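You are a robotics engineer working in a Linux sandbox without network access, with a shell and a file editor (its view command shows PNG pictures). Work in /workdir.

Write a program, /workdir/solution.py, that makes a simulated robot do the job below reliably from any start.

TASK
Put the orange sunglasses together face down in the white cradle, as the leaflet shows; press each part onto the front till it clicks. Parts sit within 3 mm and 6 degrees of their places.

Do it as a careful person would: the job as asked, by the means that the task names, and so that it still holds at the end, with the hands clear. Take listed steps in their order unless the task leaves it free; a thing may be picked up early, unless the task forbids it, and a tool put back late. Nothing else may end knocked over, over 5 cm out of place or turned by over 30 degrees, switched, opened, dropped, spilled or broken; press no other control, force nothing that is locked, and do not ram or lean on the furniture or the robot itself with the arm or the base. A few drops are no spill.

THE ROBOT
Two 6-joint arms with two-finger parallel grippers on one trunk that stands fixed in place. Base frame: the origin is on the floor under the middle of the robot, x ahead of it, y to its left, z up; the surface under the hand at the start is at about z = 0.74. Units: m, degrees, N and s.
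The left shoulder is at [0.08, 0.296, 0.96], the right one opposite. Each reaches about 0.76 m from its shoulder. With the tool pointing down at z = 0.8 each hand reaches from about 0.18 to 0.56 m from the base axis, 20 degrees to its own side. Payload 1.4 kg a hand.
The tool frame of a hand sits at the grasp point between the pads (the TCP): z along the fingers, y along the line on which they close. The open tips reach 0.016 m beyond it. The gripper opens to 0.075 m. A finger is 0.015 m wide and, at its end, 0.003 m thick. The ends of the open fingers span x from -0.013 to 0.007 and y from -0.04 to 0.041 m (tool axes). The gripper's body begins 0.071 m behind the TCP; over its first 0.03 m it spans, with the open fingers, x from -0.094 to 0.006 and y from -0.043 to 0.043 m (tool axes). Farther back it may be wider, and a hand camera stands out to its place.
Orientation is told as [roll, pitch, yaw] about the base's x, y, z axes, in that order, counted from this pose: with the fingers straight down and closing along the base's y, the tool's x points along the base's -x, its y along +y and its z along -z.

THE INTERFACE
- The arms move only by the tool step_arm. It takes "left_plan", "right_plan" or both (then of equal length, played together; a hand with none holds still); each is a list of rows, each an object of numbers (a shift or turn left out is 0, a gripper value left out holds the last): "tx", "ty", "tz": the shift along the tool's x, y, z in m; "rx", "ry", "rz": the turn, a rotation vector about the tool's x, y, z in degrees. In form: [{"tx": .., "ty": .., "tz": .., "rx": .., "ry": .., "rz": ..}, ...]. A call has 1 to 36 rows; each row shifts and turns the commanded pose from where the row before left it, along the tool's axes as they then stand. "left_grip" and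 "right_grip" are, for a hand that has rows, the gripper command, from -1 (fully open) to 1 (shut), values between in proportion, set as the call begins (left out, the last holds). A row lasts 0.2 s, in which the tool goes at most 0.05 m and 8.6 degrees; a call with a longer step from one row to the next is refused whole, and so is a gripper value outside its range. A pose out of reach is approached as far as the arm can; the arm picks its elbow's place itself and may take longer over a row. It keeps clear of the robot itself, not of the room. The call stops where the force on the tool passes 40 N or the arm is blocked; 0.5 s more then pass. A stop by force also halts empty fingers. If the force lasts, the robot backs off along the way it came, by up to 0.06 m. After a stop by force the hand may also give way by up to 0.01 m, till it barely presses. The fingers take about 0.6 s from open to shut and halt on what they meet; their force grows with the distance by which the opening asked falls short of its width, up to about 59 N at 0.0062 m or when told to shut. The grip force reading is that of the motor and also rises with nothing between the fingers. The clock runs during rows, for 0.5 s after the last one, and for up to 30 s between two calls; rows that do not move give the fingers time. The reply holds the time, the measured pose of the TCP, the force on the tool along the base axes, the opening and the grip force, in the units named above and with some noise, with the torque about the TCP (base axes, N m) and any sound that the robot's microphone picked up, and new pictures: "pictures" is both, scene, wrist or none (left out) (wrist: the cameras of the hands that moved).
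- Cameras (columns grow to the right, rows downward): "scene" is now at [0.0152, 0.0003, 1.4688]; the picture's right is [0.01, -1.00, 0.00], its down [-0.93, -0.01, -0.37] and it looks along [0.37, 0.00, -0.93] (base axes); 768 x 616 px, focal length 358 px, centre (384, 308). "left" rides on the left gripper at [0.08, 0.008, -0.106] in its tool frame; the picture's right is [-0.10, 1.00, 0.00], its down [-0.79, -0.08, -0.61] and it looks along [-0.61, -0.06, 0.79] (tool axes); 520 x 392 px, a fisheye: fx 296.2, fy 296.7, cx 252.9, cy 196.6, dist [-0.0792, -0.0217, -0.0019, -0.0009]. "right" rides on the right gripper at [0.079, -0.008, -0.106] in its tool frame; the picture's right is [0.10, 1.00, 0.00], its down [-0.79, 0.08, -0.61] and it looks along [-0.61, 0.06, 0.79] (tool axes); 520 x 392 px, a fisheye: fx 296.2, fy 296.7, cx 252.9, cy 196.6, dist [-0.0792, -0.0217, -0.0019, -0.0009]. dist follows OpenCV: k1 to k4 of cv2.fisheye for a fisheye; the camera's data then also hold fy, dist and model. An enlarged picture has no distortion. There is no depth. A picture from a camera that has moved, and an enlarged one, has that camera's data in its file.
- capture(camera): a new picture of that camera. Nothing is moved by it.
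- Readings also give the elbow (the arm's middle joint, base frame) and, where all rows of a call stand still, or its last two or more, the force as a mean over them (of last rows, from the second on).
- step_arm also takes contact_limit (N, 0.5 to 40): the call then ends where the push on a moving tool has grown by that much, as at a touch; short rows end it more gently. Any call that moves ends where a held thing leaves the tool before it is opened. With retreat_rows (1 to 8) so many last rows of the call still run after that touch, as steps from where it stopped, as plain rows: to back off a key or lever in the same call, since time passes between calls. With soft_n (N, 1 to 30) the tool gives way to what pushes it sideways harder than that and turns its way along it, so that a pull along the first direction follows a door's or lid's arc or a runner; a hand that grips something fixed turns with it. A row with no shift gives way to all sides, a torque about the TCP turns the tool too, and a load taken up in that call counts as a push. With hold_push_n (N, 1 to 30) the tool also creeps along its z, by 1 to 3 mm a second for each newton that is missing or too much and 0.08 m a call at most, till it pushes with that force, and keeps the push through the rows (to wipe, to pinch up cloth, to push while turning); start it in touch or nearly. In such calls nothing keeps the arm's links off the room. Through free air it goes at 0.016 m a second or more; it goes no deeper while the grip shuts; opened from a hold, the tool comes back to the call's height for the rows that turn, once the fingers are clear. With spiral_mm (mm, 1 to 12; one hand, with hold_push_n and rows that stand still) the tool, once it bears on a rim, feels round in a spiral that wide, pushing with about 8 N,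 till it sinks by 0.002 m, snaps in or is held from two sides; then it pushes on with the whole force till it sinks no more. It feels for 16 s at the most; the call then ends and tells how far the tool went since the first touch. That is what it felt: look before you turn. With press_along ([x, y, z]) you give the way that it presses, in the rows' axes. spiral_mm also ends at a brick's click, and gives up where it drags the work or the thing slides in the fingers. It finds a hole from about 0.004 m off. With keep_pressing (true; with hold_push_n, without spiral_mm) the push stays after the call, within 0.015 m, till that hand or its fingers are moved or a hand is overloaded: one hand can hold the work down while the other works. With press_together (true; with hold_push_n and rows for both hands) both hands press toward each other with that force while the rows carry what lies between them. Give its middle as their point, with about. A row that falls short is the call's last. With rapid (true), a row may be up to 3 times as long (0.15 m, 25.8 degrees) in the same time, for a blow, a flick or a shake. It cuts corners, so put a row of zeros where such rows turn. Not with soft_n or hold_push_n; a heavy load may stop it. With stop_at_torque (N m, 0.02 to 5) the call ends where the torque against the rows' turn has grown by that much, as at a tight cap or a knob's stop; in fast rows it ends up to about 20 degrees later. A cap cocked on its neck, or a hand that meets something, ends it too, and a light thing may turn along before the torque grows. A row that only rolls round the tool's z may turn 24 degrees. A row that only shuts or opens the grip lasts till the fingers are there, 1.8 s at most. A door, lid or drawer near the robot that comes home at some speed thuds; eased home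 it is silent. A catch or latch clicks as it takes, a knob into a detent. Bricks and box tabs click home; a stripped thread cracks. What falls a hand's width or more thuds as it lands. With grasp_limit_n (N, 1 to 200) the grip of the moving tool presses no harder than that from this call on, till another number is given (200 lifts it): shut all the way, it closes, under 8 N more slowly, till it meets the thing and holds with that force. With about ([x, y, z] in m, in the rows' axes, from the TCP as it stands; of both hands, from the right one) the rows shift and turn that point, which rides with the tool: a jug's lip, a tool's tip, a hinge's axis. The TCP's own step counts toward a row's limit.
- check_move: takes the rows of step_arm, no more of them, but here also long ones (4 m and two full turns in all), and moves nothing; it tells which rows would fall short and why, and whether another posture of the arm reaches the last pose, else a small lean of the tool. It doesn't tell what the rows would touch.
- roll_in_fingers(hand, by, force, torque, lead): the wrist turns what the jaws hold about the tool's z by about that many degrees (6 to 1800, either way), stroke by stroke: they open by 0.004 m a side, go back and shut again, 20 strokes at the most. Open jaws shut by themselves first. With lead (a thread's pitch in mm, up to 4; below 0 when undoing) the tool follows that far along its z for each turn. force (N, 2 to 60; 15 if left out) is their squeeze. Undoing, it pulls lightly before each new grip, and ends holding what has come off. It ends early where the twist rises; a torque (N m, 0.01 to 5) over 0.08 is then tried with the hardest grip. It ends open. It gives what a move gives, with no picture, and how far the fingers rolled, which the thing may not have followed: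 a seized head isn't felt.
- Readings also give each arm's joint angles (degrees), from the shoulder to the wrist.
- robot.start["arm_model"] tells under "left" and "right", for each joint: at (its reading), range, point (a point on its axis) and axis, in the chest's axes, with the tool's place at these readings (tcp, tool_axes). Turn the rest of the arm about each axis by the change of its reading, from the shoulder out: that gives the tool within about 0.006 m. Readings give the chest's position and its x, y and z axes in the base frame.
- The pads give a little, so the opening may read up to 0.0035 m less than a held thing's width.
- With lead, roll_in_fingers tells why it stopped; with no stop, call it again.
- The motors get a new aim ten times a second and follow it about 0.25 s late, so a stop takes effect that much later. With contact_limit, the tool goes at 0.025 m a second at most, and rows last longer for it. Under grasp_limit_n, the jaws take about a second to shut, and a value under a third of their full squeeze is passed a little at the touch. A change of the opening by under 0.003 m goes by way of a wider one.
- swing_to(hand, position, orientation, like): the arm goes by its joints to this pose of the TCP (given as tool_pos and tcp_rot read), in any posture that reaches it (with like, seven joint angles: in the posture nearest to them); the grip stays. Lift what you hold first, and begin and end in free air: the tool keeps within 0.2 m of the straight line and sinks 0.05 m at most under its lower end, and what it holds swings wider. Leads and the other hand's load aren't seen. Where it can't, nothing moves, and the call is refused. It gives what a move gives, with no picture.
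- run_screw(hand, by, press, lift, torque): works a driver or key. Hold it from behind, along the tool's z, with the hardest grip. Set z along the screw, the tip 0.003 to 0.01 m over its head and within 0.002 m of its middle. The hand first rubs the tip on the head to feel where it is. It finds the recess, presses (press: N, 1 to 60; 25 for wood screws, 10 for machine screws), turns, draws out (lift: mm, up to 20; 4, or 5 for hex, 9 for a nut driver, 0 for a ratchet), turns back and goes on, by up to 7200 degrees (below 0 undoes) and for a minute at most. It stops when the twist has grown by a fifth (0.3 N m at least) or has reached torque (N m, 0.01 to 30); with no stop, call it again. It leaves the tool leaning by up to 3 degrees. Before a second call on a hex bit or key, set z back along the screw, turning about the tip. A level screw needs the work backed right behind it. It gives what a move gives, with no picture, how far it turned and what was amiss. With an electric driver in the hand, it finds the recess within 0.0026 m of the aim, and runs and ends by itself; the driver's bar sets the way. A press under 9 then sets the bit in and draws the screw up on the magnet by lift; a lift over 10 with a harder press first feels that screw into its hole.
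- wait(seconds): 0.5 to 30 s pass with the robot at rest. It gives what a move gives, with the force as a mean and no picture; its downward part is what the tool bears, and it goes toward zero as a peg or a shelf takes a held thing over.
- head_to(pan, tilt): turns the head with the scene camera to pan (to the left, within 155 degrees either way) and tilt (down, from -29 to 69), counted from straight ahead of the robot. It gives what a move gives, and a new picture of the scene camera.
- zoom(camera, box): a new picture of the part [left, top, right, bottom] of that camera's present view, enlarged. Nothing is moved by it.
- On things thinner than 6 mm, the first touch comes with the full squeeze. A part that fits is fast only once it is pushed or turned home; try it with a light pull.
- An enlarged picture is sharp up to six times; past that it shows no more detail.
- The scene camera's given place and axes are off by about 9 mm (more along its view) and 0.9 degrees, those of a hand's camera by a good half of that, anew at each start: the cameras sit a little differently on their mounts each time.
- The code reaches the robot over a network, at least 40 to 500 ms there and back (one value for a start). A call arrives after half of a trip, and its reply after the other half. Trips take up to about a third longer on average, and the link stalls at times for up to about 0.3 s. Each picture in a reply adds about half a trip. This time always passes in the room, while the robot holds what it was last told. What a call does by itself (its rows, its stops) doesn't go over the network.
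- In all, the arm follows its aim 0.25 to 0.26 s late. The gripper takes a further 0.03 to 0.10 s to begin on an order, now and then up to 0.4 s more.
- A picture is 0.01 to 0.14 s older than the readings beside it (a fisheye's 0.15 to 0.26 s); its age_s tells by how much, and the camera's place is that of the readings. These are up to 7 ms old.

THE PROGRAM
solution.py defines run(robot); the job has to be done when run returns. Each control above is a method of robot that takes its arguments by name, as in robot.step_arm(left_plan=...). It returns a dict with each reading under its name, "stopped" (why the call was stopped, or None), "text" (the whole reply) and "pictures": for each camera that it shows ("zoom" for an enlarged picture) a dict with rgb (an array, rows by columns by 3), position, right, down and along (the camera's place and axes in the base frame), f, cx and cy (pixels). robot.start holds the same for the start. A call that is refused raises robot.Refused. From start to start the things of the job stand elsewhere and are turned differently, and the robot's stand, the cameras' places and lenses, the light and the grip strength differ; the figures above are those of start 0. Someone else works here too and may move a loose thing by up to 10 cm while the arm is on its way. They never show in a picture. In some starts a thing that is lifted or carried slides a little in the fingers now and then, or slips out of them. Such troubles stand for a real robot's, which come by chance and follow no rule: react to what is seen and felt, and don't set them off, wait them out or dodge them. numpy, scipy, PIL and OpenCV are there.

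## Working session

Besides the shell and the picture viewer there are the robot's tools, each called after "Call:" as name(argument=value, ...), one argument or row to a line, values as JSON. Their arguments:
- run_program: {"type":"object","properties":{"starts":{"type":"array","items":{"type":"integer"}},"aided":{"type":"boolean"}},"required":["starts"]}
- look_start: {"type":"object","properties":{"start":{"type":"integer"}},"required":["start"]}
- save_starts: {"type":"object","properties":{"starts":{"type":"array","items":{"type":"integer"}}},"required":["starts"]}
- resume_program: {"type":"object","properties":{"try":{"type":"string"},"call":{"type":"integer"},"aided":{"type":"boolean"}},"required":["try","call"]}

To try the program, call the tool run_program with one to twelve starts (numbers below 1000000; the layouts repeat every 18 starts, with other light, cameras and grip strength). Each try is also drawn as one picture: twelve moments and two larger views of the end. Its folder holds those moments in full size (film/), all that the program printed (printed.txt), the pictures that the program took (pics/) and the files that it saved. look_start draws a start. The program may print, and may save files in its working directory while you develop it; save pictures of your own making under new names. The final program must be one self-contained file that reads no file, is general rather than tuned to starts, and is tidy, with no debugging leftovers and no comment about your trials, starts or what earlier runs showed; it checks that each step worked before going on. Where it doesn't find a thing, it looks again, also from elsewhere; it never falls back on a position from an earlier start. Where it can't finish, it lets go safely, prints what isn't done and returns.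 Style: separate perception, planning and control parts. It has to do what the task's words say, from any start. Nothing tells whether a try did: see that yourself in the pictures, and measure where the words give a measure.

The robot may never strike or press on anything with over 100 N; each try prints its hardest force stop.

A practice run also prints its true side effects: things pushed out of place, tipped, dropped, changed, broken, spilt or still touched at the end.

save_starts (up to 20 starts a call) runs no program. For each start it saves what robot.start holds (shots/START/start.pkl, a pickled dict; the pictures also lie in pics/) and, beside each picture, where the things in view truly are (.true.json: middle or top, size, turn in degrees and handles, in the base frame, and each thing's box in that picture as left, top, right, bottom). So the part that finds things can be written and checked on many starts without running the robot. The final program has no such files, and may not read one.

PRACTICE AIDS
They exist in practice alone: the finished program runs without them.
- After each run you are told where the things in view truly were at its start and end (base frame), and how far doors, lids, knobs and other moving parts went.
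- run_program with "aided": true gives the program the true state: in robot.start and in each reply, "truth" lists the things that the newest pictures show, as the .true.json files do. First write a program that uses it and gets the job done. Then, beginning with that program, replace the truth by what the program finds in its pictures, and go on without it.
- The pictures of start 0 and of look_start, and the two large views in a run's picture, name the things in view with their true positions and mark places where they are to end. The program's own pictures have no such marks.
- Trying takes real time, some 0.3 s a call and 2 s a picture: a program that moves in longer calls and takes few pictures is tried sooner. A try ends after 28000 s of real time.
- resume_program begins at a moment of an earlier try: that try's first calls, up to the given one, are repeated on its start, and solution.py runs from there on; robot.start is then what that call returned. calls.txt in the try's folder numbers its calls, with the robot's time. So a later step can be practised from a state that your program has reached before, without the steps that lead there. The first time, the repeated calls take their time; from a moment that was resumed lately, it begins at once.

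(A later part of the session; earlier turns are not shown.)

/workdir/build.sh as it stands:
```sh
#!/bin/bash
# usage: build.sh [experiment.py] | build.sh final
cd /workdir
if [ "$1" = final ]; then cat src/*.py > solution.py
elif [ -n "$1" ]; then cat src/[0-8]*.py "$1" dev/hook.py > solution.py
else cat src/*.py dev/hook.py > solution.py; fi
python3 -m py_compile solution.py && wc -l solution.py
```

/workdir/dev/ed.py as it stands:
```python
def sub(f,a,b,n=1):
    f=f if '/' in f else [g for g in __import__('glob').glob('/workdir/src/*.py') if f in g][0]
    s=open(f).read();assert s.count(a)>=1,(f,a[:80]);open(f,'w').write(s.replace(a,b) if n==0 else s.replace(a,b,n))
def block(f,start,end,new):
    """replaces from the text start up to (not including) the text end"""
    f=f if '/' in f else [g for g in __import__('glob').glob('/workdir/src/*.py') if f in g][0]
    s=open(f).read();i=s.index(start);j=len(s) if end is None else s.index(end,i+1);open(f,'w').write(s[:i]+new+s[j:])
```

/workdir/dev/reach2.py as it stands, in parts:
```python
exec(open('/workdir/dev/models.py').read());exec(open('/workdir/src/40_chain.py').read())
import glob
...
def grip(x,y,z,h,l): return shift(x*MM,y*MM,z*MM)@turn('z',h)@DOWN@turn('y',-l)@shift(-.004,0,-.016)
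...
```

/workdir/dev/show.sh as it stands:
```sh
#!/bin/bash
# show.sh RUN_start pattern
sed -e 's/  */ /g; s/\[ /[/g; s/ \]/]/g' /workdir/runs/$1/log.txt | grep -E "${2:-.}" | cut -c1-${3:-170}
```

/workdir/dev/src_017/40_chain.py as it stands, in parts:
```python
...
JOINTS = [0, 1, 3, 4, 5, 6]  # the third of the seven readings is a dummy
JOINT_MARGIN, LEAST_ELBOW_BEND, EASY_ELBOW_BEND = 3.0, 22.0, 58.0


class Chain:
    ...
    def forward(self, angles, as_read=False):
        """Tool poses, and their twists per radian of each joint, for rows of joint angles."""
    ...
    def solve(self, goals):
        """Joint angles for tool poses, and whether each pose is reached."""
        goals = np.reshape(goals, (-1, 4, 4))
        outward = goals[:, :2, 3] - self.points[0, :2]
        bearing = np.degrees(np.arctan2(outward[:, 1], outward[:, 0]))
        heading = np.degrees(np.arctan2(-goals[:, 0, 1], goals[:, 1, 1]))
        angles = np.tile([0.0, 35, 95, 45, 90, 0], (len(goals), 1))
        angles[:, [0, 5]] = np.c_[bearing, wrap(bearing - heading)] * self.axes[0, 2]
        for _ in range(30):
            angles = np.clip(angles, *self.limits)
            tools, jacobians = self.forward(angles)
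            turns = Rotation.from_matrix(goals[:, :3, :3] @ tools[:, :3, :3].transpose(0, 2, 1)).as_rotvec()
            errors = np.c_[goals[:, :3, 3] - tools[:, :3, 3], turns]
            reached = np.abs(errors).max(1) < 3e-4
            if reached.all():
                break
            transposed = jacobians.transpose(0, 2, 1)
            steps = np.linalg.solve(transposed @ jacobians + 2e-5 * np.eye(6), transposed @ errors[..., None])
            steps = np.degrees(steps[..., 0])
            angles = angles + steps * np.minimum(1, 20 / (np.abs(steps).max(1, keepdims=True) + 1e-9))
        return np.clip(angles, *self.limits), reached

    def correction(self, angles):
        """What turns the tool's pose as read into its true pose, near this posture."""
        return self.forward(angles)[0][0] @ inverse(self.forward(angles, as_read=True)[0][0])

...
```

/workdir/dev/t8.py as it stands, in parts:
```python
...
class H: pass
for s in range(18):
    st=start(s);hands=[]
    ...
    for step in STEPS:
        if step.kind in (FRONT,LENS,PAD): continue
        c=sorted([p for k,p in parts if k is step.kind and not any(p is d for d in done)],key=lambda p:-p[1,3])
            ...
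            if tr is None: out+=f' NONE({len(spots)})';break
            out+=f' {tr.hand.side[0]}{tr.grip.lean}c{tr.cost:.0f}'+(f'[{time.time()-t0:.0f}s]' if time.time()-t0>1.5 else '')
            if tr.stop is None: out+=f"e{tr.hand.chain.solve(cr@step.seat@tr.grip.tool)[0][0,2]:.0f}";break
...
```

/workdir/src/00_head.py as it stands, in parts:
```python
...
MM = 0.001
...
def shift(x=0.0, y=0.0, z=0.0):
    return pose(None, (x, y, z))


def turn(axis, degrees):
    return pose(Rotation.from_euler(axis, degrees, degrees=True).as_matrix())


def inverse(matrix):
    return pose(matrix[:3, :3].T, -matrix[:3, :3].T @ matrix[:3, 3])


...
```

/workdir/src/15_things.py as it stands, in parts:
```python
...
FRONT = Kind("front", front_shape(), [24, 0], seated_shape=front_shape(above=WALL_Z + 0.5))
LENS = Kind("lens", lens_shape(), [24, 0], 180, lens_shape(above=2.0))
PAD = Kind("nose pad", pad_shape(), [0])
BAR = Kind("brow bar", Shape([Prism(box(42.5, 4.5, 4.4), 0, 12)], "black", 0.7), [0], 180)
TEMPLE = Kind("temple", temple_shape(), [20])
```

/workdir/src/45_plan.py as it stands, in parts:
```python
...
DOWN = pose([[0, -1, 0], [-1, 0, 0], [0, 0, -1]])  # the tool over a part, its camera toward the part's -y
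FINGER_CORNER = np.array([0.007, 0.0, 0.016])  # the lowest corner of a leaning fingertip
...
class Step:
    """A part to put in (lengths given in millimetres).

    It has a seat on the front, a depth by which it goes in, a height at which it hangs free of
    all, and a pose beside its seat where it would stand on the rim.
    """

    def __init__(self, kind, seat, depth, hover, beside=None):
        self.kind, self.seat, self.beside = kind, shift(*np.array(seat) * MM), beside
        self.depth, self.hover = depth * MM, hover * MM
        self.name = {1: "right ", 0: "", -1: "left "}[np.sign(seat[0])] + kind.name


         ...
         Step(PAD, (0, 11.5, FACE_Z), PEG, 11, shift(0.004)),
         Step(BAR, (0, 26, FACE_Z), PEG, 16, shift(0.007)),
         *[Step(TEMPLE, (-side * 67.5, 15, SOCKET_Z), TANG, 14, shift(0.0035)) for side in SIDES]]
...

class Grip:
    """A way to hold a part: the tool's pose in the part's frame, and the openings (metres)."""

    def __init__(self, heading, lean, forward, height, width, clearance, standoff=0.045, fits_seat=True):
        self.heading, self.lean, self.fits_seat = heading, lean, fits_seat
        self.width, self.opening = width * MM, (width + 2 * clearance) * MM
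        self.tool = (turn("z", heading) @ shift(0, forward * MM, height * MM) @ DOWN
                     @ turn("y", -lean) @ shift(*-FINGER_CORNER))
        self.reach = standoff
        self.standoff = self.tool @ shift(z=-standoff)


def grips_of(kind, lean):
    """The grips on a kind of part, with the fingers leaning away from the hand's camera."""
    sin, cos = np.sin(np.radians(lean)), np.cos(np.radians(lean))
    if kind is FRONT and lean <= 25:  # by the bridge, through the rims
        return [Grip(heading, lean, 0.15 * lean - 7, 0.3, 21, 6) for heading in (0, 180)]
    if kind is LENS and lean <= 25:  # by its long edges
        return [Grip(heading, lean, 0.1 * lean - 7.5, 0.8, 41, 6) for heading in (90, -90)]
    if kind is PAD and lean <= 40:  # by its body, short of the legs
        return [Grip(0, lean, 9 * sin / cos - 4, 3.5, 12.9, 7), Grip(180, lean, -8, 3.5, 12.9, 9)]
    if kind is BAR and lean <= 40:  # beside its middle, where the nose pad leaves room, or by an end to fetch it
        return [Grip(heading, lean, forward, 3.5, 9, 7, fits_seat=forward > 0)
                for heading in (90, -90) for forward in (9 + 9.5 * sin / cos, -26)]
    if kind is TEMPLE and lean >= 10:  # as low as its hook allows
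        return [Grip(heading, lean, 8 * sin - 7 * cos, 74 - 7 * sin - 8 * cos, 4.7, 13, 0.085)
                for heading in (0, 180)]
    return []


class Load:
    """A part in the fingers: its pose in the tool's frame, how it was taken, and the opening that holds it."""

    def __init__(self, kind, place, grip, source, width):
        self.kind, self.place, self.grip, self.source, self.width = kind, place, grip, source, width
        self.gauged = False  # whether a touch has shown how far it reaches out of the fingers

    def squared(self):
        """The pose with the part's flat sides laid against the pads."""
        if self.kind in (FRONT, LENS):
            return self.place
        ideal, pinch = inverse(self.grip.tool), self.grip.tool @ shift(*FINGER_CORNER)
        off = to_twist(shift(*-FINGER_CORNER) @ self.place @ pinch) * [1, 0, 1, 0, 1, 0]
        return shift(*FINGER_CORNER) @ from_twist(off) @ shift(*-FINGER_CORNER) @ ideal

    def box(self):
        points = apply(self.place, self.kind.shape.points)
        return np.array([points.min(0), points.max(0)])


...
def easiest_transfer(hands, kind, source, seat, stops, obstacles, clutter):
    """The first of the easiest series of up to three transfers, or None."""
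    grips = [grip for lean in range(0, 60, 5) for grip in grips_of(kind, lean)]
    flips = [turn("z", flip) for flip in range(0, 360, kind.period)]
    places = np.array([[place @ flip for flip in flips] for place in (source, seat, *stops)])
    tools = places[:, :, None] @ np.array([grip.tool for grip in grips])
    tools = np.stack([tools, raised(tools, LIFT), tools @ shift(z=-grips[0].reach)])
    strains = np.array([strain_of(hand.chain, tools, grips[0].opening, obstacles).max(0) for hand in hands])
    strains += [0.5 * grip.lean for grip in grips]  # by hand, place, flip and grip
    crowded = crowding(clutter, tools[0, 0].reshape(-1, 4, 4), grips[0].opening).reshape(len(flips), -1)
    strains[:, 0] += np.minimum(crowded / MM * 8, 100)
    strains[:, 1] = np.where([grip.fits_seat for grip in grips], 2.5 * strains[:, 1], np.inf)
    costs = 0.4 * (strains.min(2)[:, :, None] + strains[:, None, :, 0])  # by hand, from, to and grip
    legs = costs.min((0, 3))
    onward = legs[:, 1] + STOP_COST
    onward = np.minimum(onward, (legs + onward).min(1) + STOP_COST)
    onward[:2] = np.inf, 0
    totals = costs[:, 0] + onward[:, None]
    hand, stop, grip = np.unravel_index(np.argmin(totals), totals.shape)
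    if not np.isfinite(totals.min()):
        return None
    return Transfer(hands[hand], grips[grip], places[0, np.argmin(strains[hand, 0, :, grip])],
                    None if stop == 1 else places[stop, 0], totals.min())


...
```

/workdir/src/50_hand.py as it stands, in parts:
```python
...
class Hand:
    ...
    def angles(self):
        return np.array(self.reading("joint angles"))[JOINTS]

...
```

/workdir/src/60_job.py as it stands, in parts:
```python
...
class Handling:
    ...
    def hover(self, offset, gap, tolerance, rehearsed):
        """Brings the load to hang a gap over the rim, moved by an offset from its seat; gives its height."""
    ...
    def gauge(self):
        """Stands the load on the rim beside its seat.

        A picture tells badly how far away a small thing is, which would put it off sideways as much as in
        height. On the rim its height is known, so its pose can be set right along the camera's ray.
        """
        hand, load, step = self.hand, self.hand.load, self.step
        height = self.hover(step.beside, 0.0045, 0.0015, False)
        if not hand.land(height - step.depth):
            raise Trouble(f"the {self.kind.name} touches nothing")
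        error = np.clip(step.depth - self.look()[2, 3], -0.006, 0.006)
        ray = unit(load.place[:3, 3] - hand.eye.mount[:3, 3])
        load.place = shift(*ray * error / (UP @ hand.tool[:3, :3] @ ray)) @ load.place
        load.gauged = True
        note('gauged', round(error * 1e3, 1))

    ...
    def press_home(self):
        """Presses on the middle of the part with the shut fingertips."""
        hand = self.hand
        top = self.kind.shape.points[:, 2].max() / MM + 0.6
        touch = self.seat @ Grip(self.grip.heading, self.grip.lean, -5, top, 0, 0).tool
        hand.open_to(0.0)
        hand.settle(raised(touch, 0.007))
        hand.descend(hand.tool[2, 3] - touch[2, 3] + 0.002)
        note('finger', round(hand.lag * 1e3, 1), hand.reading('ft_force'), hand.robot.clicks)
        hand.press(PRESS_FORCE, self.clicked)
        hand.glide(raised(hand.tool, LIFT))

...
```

```bash
cd /workdir && cat > /tmp/e5.py <<'E'
exec(open('dev/ed.py').read())
block('45_plan','class Grip:','class Load:','''class Grip:
    """A way to hold a part: the tool's pose in the part's frame, and the openings (given in millimetres).

    The fingers lean away from the hand's camera, and may roll to one side. Not every grip leaves
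    room to put the part in its seat; the others serve to fetch it.
    """

    def __init__(self, heading, lean, forward, height, width=0, clearance=0, roll=0, fits_seat=True, reach=45):
        self.heading, self.lean, self.slant = heading, lean, lean + 2 * abs(roll)
        self.fits_seat, self.reach = fits_seat and not roll, reach * MM
        self.width, self.opening = width * MM, (width + 2 * clearance) * MM
        self.tool = (turn("z", heading) @ shift(0, forward * MM, (height + abs(roll) / 8) * MM) @ DOWN
                     @ turn("x", roll) @ turn("y", -lean) @ shift(*-FINGER_CORNER))
        self.standoff = self.tool @ shift(z=-self.reach)


def grips_of(kind, lean):
    """The grips on a kind of part at one lean."""
    sin, cos = np.sin(np.radians(lean)), np.cos(np.radians(lean))
    rolls = (0,) if lean % 10 else (0, 12, -12)
    if kind is FRONT and lean <= 25:  # by the bridge, through the rims
        return [Grip(heading, lean, 0.15 * lean - 7, 0.3, 21.5, 6) for heading in (0, 180)]
    if kind is LENS and lean <= 25:  # by its long edges, or by its ends
        return ([Grip(heading, lean, 0.1 * lean - 7.5, 0.8, 40.7, 6) for heading in (90, -90)]
                + [Grip(heading, lean, 0.1 * lean - 7.5, 0.8, 51.7, 6, fits_seat=False) for heading in (0, 180)])
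    if kind is PAD and lean <= 40:  # by its body, short of the legs
        return ([Grip(0, lean, 9 * sin / cos - 4, 3.5, 12.9, 7, roll) for roll in rolls]
                + [Grip(180, lean, -8, 3.5, 12.9, 9, roll) for roll in rolls])
    if kind is BAR and lean <= 40:  # beside its middle, where the nose pad leaves room, or by an end
        return ([Grip(heading, lean, 9 + 9.5 * sin / cos, 3.5, 9, 7) for heading in (90, -90)]
                + [Grip(heading, lean, -26, 3.5, 9, 7, roll, False) for heading in (90, -90) for roll in rolls])
    if kind is TEMPLE and lean >= 10:  # as low as its hook allows
        return [Grip(heading, lean, 8 * sin - 7 * cos, 74 - 7 * sin - 8 * cos, 5, 13, reach=85) for heading in (0, 180)]
    return []


''')
sub('45_plan','0.5 * grip.lean for grip in grips','0.5 * grip.slant for grip in grips')
sub('60_job','-5, top, 0, 0).tool','-5, top).tool')
sub('dev/t8.py',"if step.kind in (FRONT,LENS,PAD): continue","if step.kind in (FRONT,TEMPLE): continue")
sub('dev/t8.py',"{tr.grip.lean}c","{tr.grip.lean}/{tr.grip.slant}c")
E
python3 /tmp/e5.py; python3 dev/t8.py
```

```text
 0 lf=True |l l10/10c7e62 |l l0/0c0e69 |n r0/0c25[8s] > l10/10c7e65 |b l20/20c19e67
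 1 lf=False |l l5/5c4e64 |l l0/0c0e82 |n r0/0c18[5s] > l0/0c0e68 |b r0/0c0e83
 2 lf=False |l l20/20c14e60 |l l5/5c4e60 |n r15/15c10e64 |b r20/20c16e59
 3 lf=True |l l0/0c1e62 |l l0/0c0e79 |n l10/10c26[10s] > l5/5c4e65 |b l0/0c4e80
 4 lf=False |l l0/0c0e84 |l l0/0c0e98 |n r30/30c21e64 |b l0/24c28[8s] > l0/0c0e80
 5 lf=True |l l0/0c0e71 |l l0/0c0e89 |n l0/0c18[9s] > l0/0c0e71 |b r25/25c18e64
 6 lf=True |l l0/0c0e89 |l l0/0c0e110 |n r20/20c26[8s] > l0/0c0e83 |b l10/10c23[11s] > l0/0c0e101
 7 lf=True |l l25/25c18e62 |l l0/0c4e70 |n r35/35c27[7s]e59 |b l30/30c24[10s]e57
 8 lf=False |l l0/0c0e83 |l l0/0c0e99 |n l5/5c5e91 |b r15/15c10e63
 9 lf=False |l l0/0c0e83 |l l0/0c0e100 |n l0/0c0e86 |b l0/0c3e81
10 lf=True |l l25/25c28[4s]e46 |l l20/20c14e60 |n r0/0c36[7s] > l25/25c18e61 |b r40/40c32[10s]e55
11 lf=True |l l0/0c0e70 |l l0/0c0e86 |n l15/15c24[7s] > l0/0c0e66 |b l0/0c0e65
12 lf=False |l l0/0c0e81 |l l0/0c0e98 |n l0/0c0e84 |b r10/10c7e61
13 lf=True |l l25/25c18e62 |l l10/10c7e61 |n l20/20c14e63 |b r30/30c53[10s] > l30/30c22e60
14 lf=True |l l0/0c0e93 |l l0/0c0e112 |n l0/0c0e86 |b l5/5c4e101
15 lf=True |l l0/0c0e69 |l l0/0c0e87 |n r15/15c10e61 |b l0/0c0e65
16 lf=False |l l5/5c4e84 |l l0/0c0e94 |n l0/0c18[5s] > l0/0c0e77 |b l0/0c1e75
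17 lf=False |l l0/0c0e94 |l l0/0c0e108 |n r15/15c11e60 |b r20/20c16e60
```

```bash
cd /workdir && cat > /tmp/e6.py <<'E'
exec(open('dev/ed.py').read())
sub('45_plan','16, shift(0.007))','16, shift(0, 0.007))')
sub('45_plan','''all, and a pose beside its seat where it would stand on the rim.''','''all, and a move from its seat (as seen from the hand) after which it would stand on the rim.''')
sub('60_job','''        height = self.hover(step.beside, 0.0045, 0.0015, False)
''','''        facing = turn("z", self.grip.heading)
        height = self.hover(facing @ step.beside @ inverse(facing), 0.0045, 0.0015, False)
''')
block('40_chain','        for _ in range(30):','    def correction','''        angles, reached = np.clip(angles, *self.limits), np.zeros(len(goals), bool)
        active = np.flatnonzero(np.linalg.norm(outward, axis=1) < FARTHEST)
        for _ in range(30):
            if len(active) == 0:
                break
            tools, jacobians = self.forward(angles[active])
            turns = Rotation.from_matrix(goals[active, :3, :3] @ tools[:, :3, :3].transpose(0, 2, 1)).as_rotvec()
            errors = np.c_[goals[active, :3, 3] - tools[:, :3, 3], turns]
            transposed = jacobians.transpose(0, 2, 1)
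            steps = np.linalg.solve(transposed @ jacobians + 2e-5 * np.eye(6), transposed @ errors[..., None])
            steps = np.degrees(steps[..., 0])
            steps *= np.minimum(1, 20 / (np.abs(steps).max(1, keepdims=True) + 1e-9))
            angles[active] = np.clip(angles[active] + steps, *self.limits)
            reached[active] = np.abs(errors).max(1) < 3e-4
            active = active[~reached[active]]
        return angles, reached

''')
sub('40_chain','JOINT_MARGIN, LEAST_ELBOW_BEND, EASY_ELBOW_BEND = 3.0, 22.0, 58.0\n','JOINT_MARGIN, LEAST_ELBOW_BEND, EASY_ELBOW_BEND = 3.0, 22.0, 58.0\nFARTHEST = 0.76\n')
sub('dev/t8.py',"for s in range(18):","for s in (0,4,13):")
E
python3 /tmp/e6.py; python3 dev/t8.py; ./build.sh
```

```text
 0 lf=True |l l10/10c7e62 |l l0/0c0e69 |n r0/0c25[5s] > l10/10c7e65 |b l20/20c19e67
 4 lf=False |l l0/0c0e84 |l l0/0c0e98 |n r30/30c21e64 |b l0/24c28[6s] > l0/0c0e80
13 lf=True |l l25/25c18e62 |l l10/10c7e61 |n l20/20c14e63 |b r30/30c53[7s] > l30/30c22e60
1780 solution.py
```

Call:
run_program(
  starts=[2],
  aided=true,
)

```text
start 2: the program ran to its end; ended at 807 s after 389 calls; force stops 0; side effects: none; picture: runs/019_start2/film.png
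truly, at the start (base frame, m): frame front middle [0.532, 0.232, 0.771], turned -104.0 degrees; sun lens middle [0.298, 0.231, 0.766], turned -73.0 degrees; sun lens middle [0.324, 0.145, 0.766], turned -73.0 degrees; nose pad middle [0.314, -0.27, 0.746], turned -41.0 degrees; brow bar middle [0.466, -0.303, 0.746], turned -3.0 degrees; temple arm middle [0.536, -0.155, 0.82], turned -97.0 degrees; temple arm middle [0.529, -0.214, 0.82], turned -97.0 degrees; lens holder middle [0.311, 0.188, 0.752], turned -73.0 degrees; temple holder middle [0.542, -0.185, 0.75], turned -97.0 degrees; frame rest middle [0.529, 0.233, 0.752], turned -104.0 degrees; leaflet middle [0.731, 0.064, 0.873], turned -84.0 degrees
truly, at the end (base frame, m): frame front middle [0.445, 0.003, 0.772], turned -89.0 degrees; sun lens middle [0.443, -0.032, 0.77], turned -90.0 degrees; sun lens middle [0.442, 0.037, 0.77], turned -92.0 degrees; nose pad middle [0.447, 0.003, 0.776], turned -89.0 degrees; brow bar middle [0.468, 0.003, 0.776], turned 91.0 degrees; temple arm middle [0.447, 0.07, 0.839], turned -89.0 degrees; temple arm middle [0.45, -0.065, 0.839], turned -89.0 degrees; lens holder middle [0.311, 0.188, 0.752], turned -73.0 degrees; temple bar middle [0.485, 0.73, 0.748], turned -90.0 degrees; temple bar middle [0.539, 0.73, 0.748], turned -90.0 degrees
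```

```bash
cd /workdir && dev/show.sh 019_start2 . 170 | sed -e 's/^\[[0-9]* \(f[0-9]* p[0-9]*\)\]/\1/' | grep -vE 'locate|found'
```

```text
f1 p2 calib 1.0 [7.3 -1.9 -12.3 -0. 0.1 -0.3]
f3 p5 calib 0.99 [7.1 2. 4.8 0.1 0.1 -0.5]
f6 p9 cradle (453.0,-7.4,762.0 yaw -90.6 tilt 0.0)
f10 p12 cradle (453.0,-7.4,762.0 yaw -90.5 tilt 0.1) [-0.1 0.2 0.3 1. 1.9 0.4 -0.1 -0.7]
f14 p15 cradle (452.9,-7.1,762.2 yaw -90.5 tilt 0.2) [0.5 0.1 0.3 2. 1.4 -3.9 6.7 -6.3]
f15 p17 == front left lean 10 heading 0 cost 8 False
f16 p18 seen [-1.4 -3.2 -52.6 0.3 -0.6 1.1]
f17 p19 seen [-3.4 -0.2 -15.1 -0. -0.1 -0.1]
f18 p20 seen [-0.9 -0. -0.3 0.3 0.2 0.1]
f19 p21 load 0.95 1.2 0.0211 [1. 0.9 0. -0. 0.1 -0.3] [-0. 0.2 0.2 0.1 0.3 0.]
f20 p22 load 0.94 0.1 0.0211 [-0. 0.1 -0.1 -0.1 -0.2 -0.1] [-0. 0.3 0.1 0.1 0.2 -0.1]
f22 p23 look [0.7 -2.5 34.5 -0.2 -0.4 -0.9] 0.95 [-1.3 0.9 1.1 0.1 -0.1 0.3] [0. 0. 0.]
f24 p24 look [-0.2 2.1 7.2 0.6 0.7 5.7] 0.99 [-1.4 0.2 0.3 0. -0.2 0.2] [0. 0. 0.]
f26 p25 look [0.3 0.5 7. -0.1 -0.1 5.3] 1.0 [-0.7 -0.2 0.4 -0. -0.2 0.1] [0. 0. 0.]
f26 p25 land 2.7 [-0.6, 0.4, 7.2]
f28 p26 look [0.4 1. 2.1 -0.1 -0.1 5.3] 1.0 [-0.4 -0.3 -0.7 0. -0.1 0.] [0. 0. 0.]
f28 p26 gauged -0.1
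f30 p27 look [0.5 -0.3 3.9 0.4 -0. -0.1] 1.0 [-0. 0.2 0.5 -0. 0. 0.] [0. 0. 0.]
f32 p28 look [0.4 -0.1 4.9 -0. -0.1 -0.1] 0.99 [0.4 -0.3 0. -0. 0. -0.] [0. 0. 0.]
f32 p28 down 0.9 [0.8, -1.6, 5.7] clicks 0 elbow 60.8
f34 p29 look [0.4 0.4 0.1 -0.3 -0.1 -0.1] 0.99 [-0.2 -0.4 -0.2 0.1 -0. 0.] [0. 0. 0.]
f38 p30 front 0.88 [0.3 -0.1 -0. -0. -0. 0.] 0.89 [0.1 0.2 -0.9 0.3 0.2 0.1]
f40 p33 == right lens left lean 15 heading -90 cost 14 False
f41 p34 seen [3.9 -1. -47.7 -0.2 0.3 -0.2]
f42 p35 seen [-6.5 -0.8 -15. -0.2 0. 0.3]
f43 p36 seen [-1. 0.8 0.8 0.3 0.2 0.1]
f44 p37 load 0.85 1.6 0.0396 [1.7 1.2 -0.3 0.9 -0.4 0.3] [0.5 0.1 0.7 1. -0.4 0.5]
f45 p38 load 0.83 0.3 0.0396 [1.1 -0.2 -0.9 0.7 -0.3 -0.5] [1.6 0. -0.2 1.7 -0.6 -0.]
f49 p39 look [0.8 -3.1 32.7 -0.4 -0.6 -0.3] 0.92 [1.5 1.7 0.2 0.4 -0. -0.3] [-0.2 -0.1 0.2]
f53 p40 look [0.3 -0.5 14. 0.5 0.7 0.1] 0.87 [-0.7 2.2 -0.2 0. -0.1 0.] [-0.1 0. 0.5]
f57 p41 look [0.2 -0.4 4.7 0.2 0.4 0.1] 0.85 [-0.4 1.1 0.2 -0. -0.1 -0.] [-0.2 -0. 0.4]
f57 p41 down 2.2 [1.7, -2.0, 6.1] clicks 0 elbow 53.4
f57 p41 finger 0.9 [-3.5, 1.3, 2.9] 1
f58 p43 == left lens left lean 5 heading -90 cost 4 False
f59 p44 seen [1.9 0.7 -46.6 0.2 0.2 0.6]
f60 p45 seen [-2.4 0.1 -14.8 -0.2 0.3 -1.1]
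f61 p46 seen [0.6 0. -0.4 -0. 0.1 -0.3]
f62 p47 load 0.87 0.4 0.0396 [-0.3 0.1 -0.2 0.2 -0.1 0.4] [0.9 0.1 -0. 0.3 -0.1 0.2]
f63 p48 load 0.7 0.2 0.0396 [1.1 -0.3 -1.3 0.5 -0.4 0.2] [2. -0.2 -1.3 0.7 -0.5 0.4]
f67 p49 look [0.8 1.9 32. 0.4 -1.1 1.1] 0.85 [0.7 -1.8 -1. 0. 0.7 -0.5] [-0.1 0.3 -0.2]
f71 p50 look [2.1 -2.8 15.6 -0.3 0.4 -0.1] 0.92 [-1.5 1.1 -0.4 -0. 0.3 0.] [-0.2 0.1 -0.3]
f75 p51 look [0.8 -0.3 12.9 0.2 0.1 -0.5] 0.91 [-1. 0.8 -0.1 -0.1 0.4 -0.] [-0.5 0.2 -0.3]
f79 p52 look [0.3 0.9 4.8 -0.2 0.1 -0.1] 0.9 [-0.4 0.2 -0.3 -0.2 0.2 -0.] [-0.6 0.2 -0.2]
f83 p53 look [1.9 0.1 4.3 -0.1 -0. -0.] 0.91 [0.1 -0.4 -0.1 -0.2 0.1 -0.1] [-2.6 0.1 -0.3]
f87 p54 look [1.2 -0.6 4. 0. 0.3 0.] 0.93 [-0.4 0.4 -0.1 -0. 0.1 0.] [-3.2 0.2 -0.3]
f91 p55 look [-0.6 0.4 5.8 -0.2 -0. 0.1] 0.92 [-0. -0. -0.3 0. -0. -0.] [-4. 0.3 -0.3]
f91 p55 down 4.0 [1.0, -0.4, 12.5] clicks 0 elbow 64.7
f91 p55 finger 6.2 [-3.2, 0.9, 12.2] 0
f91 p55 press 8.4 [-1.6, -1.0, 15.0] 0
f91 p55 press 8.5 [0.7, -3.3, 18.0] 0
f91 p55 press 10.8 [-1.2, -2.4, 21.2] 1
f94 p59 == nose pad right lean 15 heading 0 cost 11 False
f95 p60 seen [2. -7.7 -47.5 0.5 0.1 1.1]
f96 p61 seen [-5.1 0.8 -14.3 0.3 0. -0.2]
f97 p62 seen [-0.5 -0.3 0.6 -0.2 -0.1 0.6]
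f98 p63 load 0.7 0.1 0.0127 [0.1 0.2 -0.3 0.1 -0. -0.1] [0.1 -0.3 0.7 -0.1 -0. -0.1]
f99 p64 load 0.74 0.2 0.0127 [-0.1 3.1 -2.8 0.5 -0. -0.1] [-0. 2.8 -2.1 0.3 -0. -0.2]
f103 p65 look [-1.4 -1.9 32.1 -0. 0.1 0.6] 0.83 [-2.6 0.1 -0.1 -0.1 0.2 0.1] [-0.2 -0.4 -0.2]
f107 p66 look [2.6 1.5 11.6 0.5 -0.4 -1.1] 0.96 [-0.8 0.3 -0.1 0. 0.2 0.1] [0. -0.6 -0.2]
f111 p67 look [4.6 -1.5 10.7 -0.5 0.1 0.2] 0.95 [0.2 0.6 -0.2 0. 0.1 0.] [0.1 -0.6 -0.2]
f111 p67 land 2.8 [-0.1, -0.8, 6.9]
f115 p68 look [4.7 -0.8 5.5 -0.5 0. 0.3] 0.95 [0.1 -0.1 -0.6 -0. 0. 0.] [0.1 -0.6 -0.3]
f115 p68 gauged 0.3
f119 p69 look [1. 1.3 8.3 0.3 -0.2 -0.1] 0.96 [-0.8 0. 0.2 0. 0. 0.1] [0. -0.6 -0.2]
f123 p70 look [-0.9 0.1 8.8 -0.1 0. 0.] 0.95 [-0.4 -0.2 0. 0. 0. 0.1] [-0. -0.6 -0.2]
f127 p71 look [0.2 -1. 8.1 -0.1 -0.1 -0.2] 0.96 [-0.2 -0. -0. 0. 0. 0.] [-0. -0.6 -0.2]
f131 p72 look [-1.6 -0.1 9.8 -0.2 -0.1 0.3] 0.95 [0.9 0.5 -0.1 -0. -0. -0.1] [0. -0.6 -0.2]
f135 p73 look [0.2 -0.3 7.4 -0. 0.2 -0.1] 0.95 [0.1 0. -0. -0. 0. 0.] [0. -0.6 -0.3]
f135 p73 down 1.6 [3.6, 3.3, 7.9] clicks 1 elbow 62.7
f139 p74 look [-0.1 -0.7 0.9 -0.1 0.4 -0.2] 0.95 [0.3 -0.1 -0.4 0. -0.1 -0.] [0.1 -0.3 -0.1]
f140 p76 == brow bar right lean 25 heading 90 cost 18 False
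f141 p77 seen [-3.7 -1.5 -45.9 -0.2 -0.2 -1.7]
f142 p78 seen [-6.9 0.7 -13.2 0.1 -0.1 1.1]
f143 p79 seen [-0.6 0.7 0.2 0. -0.7 0.1]
f144 p80 load 1.0 0.5 0.0081 [-0.6 0. -0.2 -0.2 -0.9 0.] [1.2 0. -0.1 -0.2 -1.6 0.]
f145 p81 load 0.98 0.2 0.0081 [-1.2 -0.1 -1.1 -0.1 0.6 -0.1] [0. -0.1 -1.2 -0.4 -1. -0.]
f149 p82 look [0.1 -3.8 34. 0. -0.5 0.1] 0.76 [-0.4 -0.7 0. -0.1 0.2 -0.1] [1.9 0.4 -0.1]
f153 p83 look [-8.8 0.5 16.2 0.4 -0.2 -0.4] 0.87 [0.5 -0.1 -0.1 -0.2 0.1 -0.1] [2.4 0.5 0.2]
f157 p84 look [-5.7 -0.4 9.9 -0. 0.1 -0.1] 0.92 [-0. -0.2 0. -0.2 0.1 -0.] [2.3 0.5 0.2]
f157 p84 land 3.2 [1.6, 0.3, 9.4]
f161 p85 look [-5.4 -0.3 6.2 -0.3 0.4 -0.1] 0.94 [-0.3 -0.8 -0.8 -0.2 0. 0.] [2.2 0.5 0.3]
f161 p85 gauged -0.4
f165 p86 look [-1.4 -1.1 12.9 -0.5 0.3 0.3] 0.93 [-0.7 -0.4 -0.5 -0.2 0. 0.1] [2.1 0.6 0.1]
f169 p87 look [0.7 0.9 6.1 0.3 -0.3 -0.2] 0.95 [-0.2 0.2 0.3 -0. 0.1 -0.] [1.9 0.5 0.2]
f173 p88 look [0.1 -0.5 6. 0. -0. -0.] 0.96 [-0. 0.1 0.4 -0. 0.1 -0.] [1.9 0.5 0.2]
f173 p88 down 5.6 [0.4, 0.3, 13.7] clicks 0 elbow 65.4
f177 p89 look [-0.7 0. 5.9 0. 0.6 -0.] 0.94 [-1.1 -1.2 -1.2 -0.2 -0.1 0.1] [2. 0.5 0.2]
f178 p90 load 0.82 0.9 0.0081 [0.4 0.3 0.5 -0.3 -2. -0.5] [1. 0.3 0. -0.5 -3.5 -0.5]
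f182 p91 look [-0.9 -2.9 12.9 -0.3 -0.6 0.3] 0.94 [1. 1.2 0.8 -0.1 0.1 -0.2] [2.1 0.5 0.2]
f186 p92 look [1.5 -1.5 12.5 -0.5 0.5 -0.3] 0.94 [-1. -0.7 -0.8 -0. -0. 0.2] [2.1 0.5 0.1]
f190 p93 look [-1.4 2. 2.9 0.7 -0.3 -0.1] 0.93 [0.9 0.9 0.7 -0.1 0. -0.1] [1.9 0.6 0.2]
f194 p94 look [0.5 0. 8.1 -0.4 0.2 0.2] 0.95 [-1.1 -0.7 0.6 0. 0. 0.1] [2.2 0.7 0.2]
f194 p94 down 5.7 [1.9, -1.0, 11.7] clicks 0 elbow 64.1
f198 p95 look [-0.1 0.7 6.2 -0.3 0.5 0.2] 0.94 [-0.9 -1.1 -1.2 -0.2 -0.1 0.1] [2.2 0.7 0.2]
f199 p96 load 0.69 1.2 0.0081 [0.2 0.7 0.5 -0.1 -1.8 -1.1] [0.9 0.7 0. -0.3 -3.4 -1.1]
f203 p97 look [-6.5 -1.8 18.4 -0.3 -0.8 -0.1] 0.94 [0.8 1.1 1.6 0.2 0.1 -0.1] [2.2 0.6 0.1]
f207 p98 look [-7.4 0.2 13.9 0.2 0.1 -0.2] 0.95 [0.9 0.5 -0. -0.1 -0. -0.1] [2. 0.7 0.1]
f207 p98 land 2.7 [-3.0, -1.7, 8.2]
f211 p99 look [-6.9 0. 5.8 0. 0.2 -0.3] 0.91 [0.1 -0. -0.8 -0.1 -0. -0.] [1.9 0.6 0.2]
f211 p99 gauged 0.0
f215 p100 look [-1.1 -2.1 12.7 -0.3 0.5 0.6] 0.96 [-0.5 -0.6 -0.8 -0. -0. 0.] [1.7 0.7 0.]
f219 p101 look [1. -0.3 12.3 -0.1 0.5 -0.5] 0.95 [-1. -1. -1.1 -0. -0.1 0.2] [1.7 0.6 0.2]
f223 p102 look [-1. -0.5 5.6 -0.2 -0.1 0.6] 0.91 [-0.4 -0.1 0.1 0.1 0. 0.] [1.7 0.5 0.]
f227 p103 look [-0.6 -0.4 6.2 0.8 -0.3 0.6] 0.93 [0.3 0.4 0.4 0.1 0. -0.2] [1.5 0.5 -0.2]
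f231 p104 look [0.7 -1.5 12.4 -0.4 0.2 -0.5] 0.95 [-0.6 -0.4 -0.6 0. -0. 0.1] [1.8 0.5 -0.1]
f235 p105 look [1. -0.4 5.8 -0. 0.1 0.3] 0.81 [-0.1 0.3 0.5 0.1 0. 0.] [0.5 -0.2 -0.7]
f239 p106 look [1. -0.2 6.6 0.3 -0.5 0.3] 0.93 [0. 0. 0. -0. 0.1 -0.] [0.5 -0.3 -0.6]
f243 p107 look [0.2 -1.4 12.5 -0.6 0.2 -0.2] 0.9 [-0.3 -0.3 -0.8 -0. -0. 0.] [0.5 -0.3 -0.6]
f243 p107 down 5.6 [-2.1, -3.6, 16.4] clicks 0 elbow 67.8
f247 p108 look [-5. 0.6 5.4 -0.1 1.9 -0.9] 0.84 [-0. -0.4 -1.7 -0.1 -0.3 0.] [1.7 0.6 0.3]
f249 p110 load 0.43 3.7 0.0081 [1. -0.4 5.1 0.5 -0.9 0.5] [1.5 0.3 5.2 0.2 -4.3 -0.5]
f249 p110 TROUBLE the brow bar doesn't sit in the fingers as it should
f249 p110 land 2.2 [-1.9, 1.2, 7.1]
f250 p112 == brow bar right lean 20 heading 90 cost 18 False
f251 p113 seen [2.2 -1.4 -45.8 -0.1 0.2 -1.6]
f252 p114 seen [-6.6 0.9 -14.5 0.1 -0.5 0.8]
f253 p115 seen [-0.1 -0.4 0.5 -0.1 0.2 0.4]
f254 p116 load 1.0 0.3 0.0082 [-0.3 0.1 0. 0.4 0.2 0.] [-0.6 0.1 1.7 0.4 0.3 0.]
f255 p117 load 1.0 0.0 0.0082 [-0.1 -0. -0.2 0.1 0.1 -0.1] [-0.8 0. 1.5 0.5 0.5 -0.]
f259 p118 look [-0.8 -5.9 29.8 -0.1 -0.6 0.5] 0.92 [1.5 1.9 2.6 0.1 0.3 -0.2] [1.5 0.4 0.]
f263 p119 look [-7.8 0.9 16.2 -0. 0.1 -0.2] 0.91 [1.3 1.2 1.3 0. 0.1 -0.1] [1.8 0.4 0.3]
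f267 p120 look [-4.7 -1.1 12. -0.2 -0.4 -0.3] 0.94 [-0.2 -0.6 0.5 -0.1 0.1 0.1] [2. 0.4 0.3]
f271 p121 look [-8.9 0.5 9. 0.3 0.3 0.3] 0.93 [1.1 0.5 0.6 -0.1 0. -0.1] [2. 0.5 0.4]
f271 p121 land 1.8 [-0.8, -0.3, 5.0]
f271 p121 land 3.5 [2.3, 1.4, 10.3]
f275 p122 look [-8.8 0.9 4.6 0.2 0.3 0.2] 0.93 [0.7 -0.2 -0.9 -0.2 -0. -0.1] [2. 0.5 0.4]
f275 p122 gauged 1.2
f279 p123 look [2.1 -1.6 12.5 -0.8 -0.2 -0.1] 0.92 [-0.5 -0.4 -0.2 0. 0. 0.1] [2.1 0.4 0.3]
f283 p124 look [-2.3 0.2 5.7 0.2 0.3 0.] 0.93 [-0.1 0. 0. -0.1 -0. 0.1] [2. 0.5 0.3]
f287 p125 look [0.1 1.3 6.1 0.3 -0.4 -0.1] 0.92 [0.5 0.4 0.5 0. 0. 0.] [2.2 0.5 0.4]
f291 p126 look [0.9 -1.8 12.9 -0.4 0.1 0.2] 0.93 [-0.3 -0.4 -0.6 -0.1 -0. 0.] [2.1 0.5 0.4]
f295 p127 look [-2. 2.3 2.9 0.5 -0.1 0.1] 0.91 [0.2 0.3 0.9 -0.1 0. -0.] [2.1 0.6 0.3]
f299 p128 look [-0.1 -0.9 12.6 -0.2 0.1 -0.2] 0.93 [0.1 -0.1 -0.5 -0.1 0. 0.] [2.2 0.6 0.3]
f303 p129 look [-0.4 -1.2 12.7 -0.2 0.2 0.3] 0.92 [0.3 -0. -0.8 -0. -0. -0.] [2.2 0.5 0.3]
f307 p130 look [0.3 1.3 5.9 -0.1 0.1 -0.1] 0.92 [-0.6 -0.2 -0.2 -0. -0. 0.] [2.1 0.6 0.2]
f307 p130 down 0.7 [-1.4, -1.6, 15.8] clicks 1 elbow 54.1
f311 p131 look [-1.2 2.2 -0.2 0.1 0.6 -0.1] 0.92 [-0.9 -0.8 -0.4 -0.1 -0.1 0.1] [2. 0.7 0.2]
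f313 p134 == left temple right lean 35 heading 0 cost 24 False
f314 p135 seen [6.2 -2.3 -84.9 1.3 0.4 0.3]
f315 p136 seen [-0.4 2.3 -84.8 0.7 -0. 1.7]
f316 p137 seen [0.4 -1.2 1. 0.7 0.4 0.7]
f317 p138 load 1.0 0.1 0.0043 [0.1 -0.1 -0. -0.1 0. -0.] [0.1 -1.8 0.3 0.1 0. 0.]
f318 p139 load 1.0 0.3 0.0043 [-0.2 0.3 -0.4 0. 0.1 -0.] [-0.1 -1.5 -0.1 0.1 0.1 -0.]
f322 p140 look [1.2 -5. 31.5 -0.7 0.9 1.5] 0.72 [0.1 4.4 2.6 0.5 -0.3 -0.6] [-0.8 -0. 0.4]
f326 p141 look [6.4 0.4 13.9 0.4 -0.8 -1.4] 0.98 [0.2 1.7 0.7 0.1 -0.1 -0.3] [-0.8 -0.1 0.3]
f330 p142 look [5.6 -0.2 11.1 -0.3 -0.3 0.1] 0.97 [-0.6 1. 1.1 0.1 -0.2 -0.3] [-0.9 -0.2 0.2]
f334 p143 look [3.5 -0.4 13.8 -0.1 0.1 -0.3] 0.99 [0. 1. 0.2 0. -0.2 -0.2] [-0.8 -0.2 0.3]
f334 p143 land 2.4 [0.0, 0.6, 3.1]
f338 p144 look [2.9 0.2 8.6 0.1 0.3 0.] 0.97 [-0.2 0.1 -0.7 -0.1 -0.2 -0.2] [-0.8 -0.2 0.2]
f338 p144 gauged 0.4
f342 p145 look [-2. 0.4 14.4 0.3 0.5 -0.1] 0.97 [0. 0.5 -0.4 -0. -0.3 -0.2] [-0.8 -0.1 0.3]
f346 p146 look [0.4 -0.3 11.7 -0.1 -0.2 0.3] 0.97 [0.3 0.3 -0.3 -0. -0.2 -0.2] [-0.8 -0.2 0.3]
f346 p146 down 0.8 [-1.3, -0.2, 3.8] clicks 1 elbow 62.4
f350 p147 look [0.4 -0.6 0.1 -0.3 -0.3 0.2] 0.99 [0.1 -0. -0.4 0. -0.2 -0.2] [-0.7 0.1 0.5]
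f351 p149 == right temple right lean 15 heading 0 cost 10 False
f352 p150 seen [-1.1 2. -86.5 -0.5 0. 0.3]
f353 p151 seen [0.4 -0.8 -84. 0.3 0.2 0.7]
f354 p152 seen [-4.9 1.3 -3.1 -0.2 0.4 -0.3]
f355 p153 seen [1.1 -0.4 -0. -0. -0.6 0.1]
f356 p154 load 1.0 0.4 0.0044 [-0.2 0.6 -0. -0.1 0.2 -0.] [-0.2 0.8 1. -0.5 0.2 -0.]
f357 p155 load 1.0 0.1 0.0044 [0. 0.3 -0.7 -0.3 -0. -0.] [-0.2 1.1 0.3 -0.9 0.1 -0.]
f361 p156 look [-1.7 -1.6 34.3 0.2 0.3 1.] 0.88 [1.5 -1.1 -1.5 -0.2 -0.1 -0.1] [0.5 -0.1 0.3]
f365 p157 look [5.6 1.9 14.4 0.2 -0.4 -0.9] 0.94 [0.2 -1.3 -0.3 -0.1 0.1 0.2] [0.6 -0.2 0.2]
f369 p158 look [3.8 -0.4 11.4 -0.2 -0.1 -0.2] 0.97 [-0.3 -0.8 0.6 -0. 0.1 0.2] [0.7 -0.2 0.2]
f369 p158 land 3.5 [2.9, 1.0, 9.2]
f373 p159 look [3.9 -0.4 10.1 -0.1 -0. 0.1] 0.95 [0.1 -0.4 -0.8 -0.1 -0. 0.1] [0.5 -0.2 0.]
f373 p159 gauged -1.1
f377 p160 look [0.2 1.1 12.5 0.4 0.2 -0.1] 0.95 [-0.6 -0.5 0.3 -0.1 0.1 0.2] [0.7 -0.3 0.2]
f381 p161 look [-0.8 -0.9 11.2 -0.2 -0. -0.] 0.96 [0.7 0.4 0.2 0.1 0.1 -0.] [0.7 -0.2 0.3]
f385 p162 look [0.4 -0.2 11.4 -0.1 0.1 -0.2] 0.96 [-0.2 -0.5 0.3 -0.1 0. 0.1] [0.7 -0.2 0.2]
f385 p162 down 7.4 [-0.2, 0.9, 15.7] clicks 0 elbow 72.7
f389 p163 look [-0.3 1.7 9.1 0.4 0.3 0.1] 0.91 [-0.5 -1. -2.5 -0.1 0. 0.2] [0.6 -0.3 0.1]
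f390 p164 load 0.95 8.0 0.0044 [0.3 5.9 5.8 -0. -0.2 0.] [0.1 7.4 5.6 -0.6 -0.1 0.]
f394 p165 look [6.5 -1.2 16.9 0.2 -0.5 -0.5] 0.74 [0.1 1.2 1.5 0.1 0.1 -0.1] [-1.2 -1.6 0.8]
f398 p166 look [5.2 -0.8 14.3 -0.2 -0. -0.7] 0.72 [0.2 0.3 0.3 0.1 0. -0.] [-2.2 -2.1 1.5]
f402 p167 look [4.6 1.7 13.3 0.4 0. 0.1] 0.81 [0.2 -0. 0.2 0. 0.1 -0.] [-4.2 -1.8 1.4]
f402 p167 land 2.8 [-0.7, -1.2, 5.7]
f406 p168 look [2.6 2. 8.9 0.1 -0.1 -0.6] 0.75 [0.1 -0.2 -0.6 -0. 0. 0.] [-1.6 -4. 2.1]
f406 p168 gauged 0.1
f410 p169 look [-0.2 7.6 5.9 -1.2 -0.1 1.] 0.61 [-0.5 -5. 5.4 1. 0. -0.] [-0.3 -6.6 1.3]
f414 p170 look [-0.3 5.9 7.3 0.1 -0.1 0.5] 0.58 [-0.1 -7.6 7.8 0.6 0.1 0.1] [0.4 -8.7 0.7]
f418 p171 look [-0.3 -9. 20.3 0.9 0.1 -1.6] 0.63 [1.2 4.8 -2. -0.1 -0. -0.3] [0.5 -10.8 2.4]
f422 p172 look [1.5 5.9 8.5 -1.2 1.5 0.8] 0.77 [-0.6 -0.7 0.7 1.2 -1.4 -1.3] [-0.3 -11.5 2.6]
f426 p173 look [-1.1 -4.9 14.8 1.3 -1.2 -0.4] 0.68 [0.4 2.5 -1.4 -0.3 0.1 -0.] [-0.8 -11. 2.]
f430 p174 look [2.4 5.6 8.7 -1.2 1.5 1.] 0.75 [-1. -1.6 1.1 1. -1.2 -1.1] [-2.5 -11.4 2.1]
f434 p175 look [-0.8 -4.9 14.4 1.3 -1.5 -0.4] 0.72 [0.2 1.8 -0.9 -0.4 0.3 0.2] [-2.7 -11. 1.8]
f438 p176 look [0.2 6.1 7.9 -0.9 1.1 0.8] 0.75 [-0.5 -1.7 1. 0.9 -0.9 -0.7] [-2.2 -12.4 1.5]
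f438 p176 down 5.5 [1.0, 0.4, 13.2] clicks 1 elbow 77.9
f442 p177 look [0.3 6.6 6.6 -0.4 1. 0.9] 0.78 [-0.3 -0.9 -1.1 0.3 -0.7 -0.5] [-2.5 -13.3 1.2]
END frame front [0.445, 0.003, 0.772] -89.0 0
END sun lens [0.443, -0.032, 0.77] -90.0 0
END sun lens [0.442, 0.037, 0.77] -92.0 0
END nose pad [0.447, 0.003, 0.776] -89.0 0
END brow bar [0.468, 0.003, 0.776] 91.0 0
END temple arm [0.447, 0.07, 0.839] -89.0 0
END temple arm [0.45, -0.065, 0.839] -89.0 0
```

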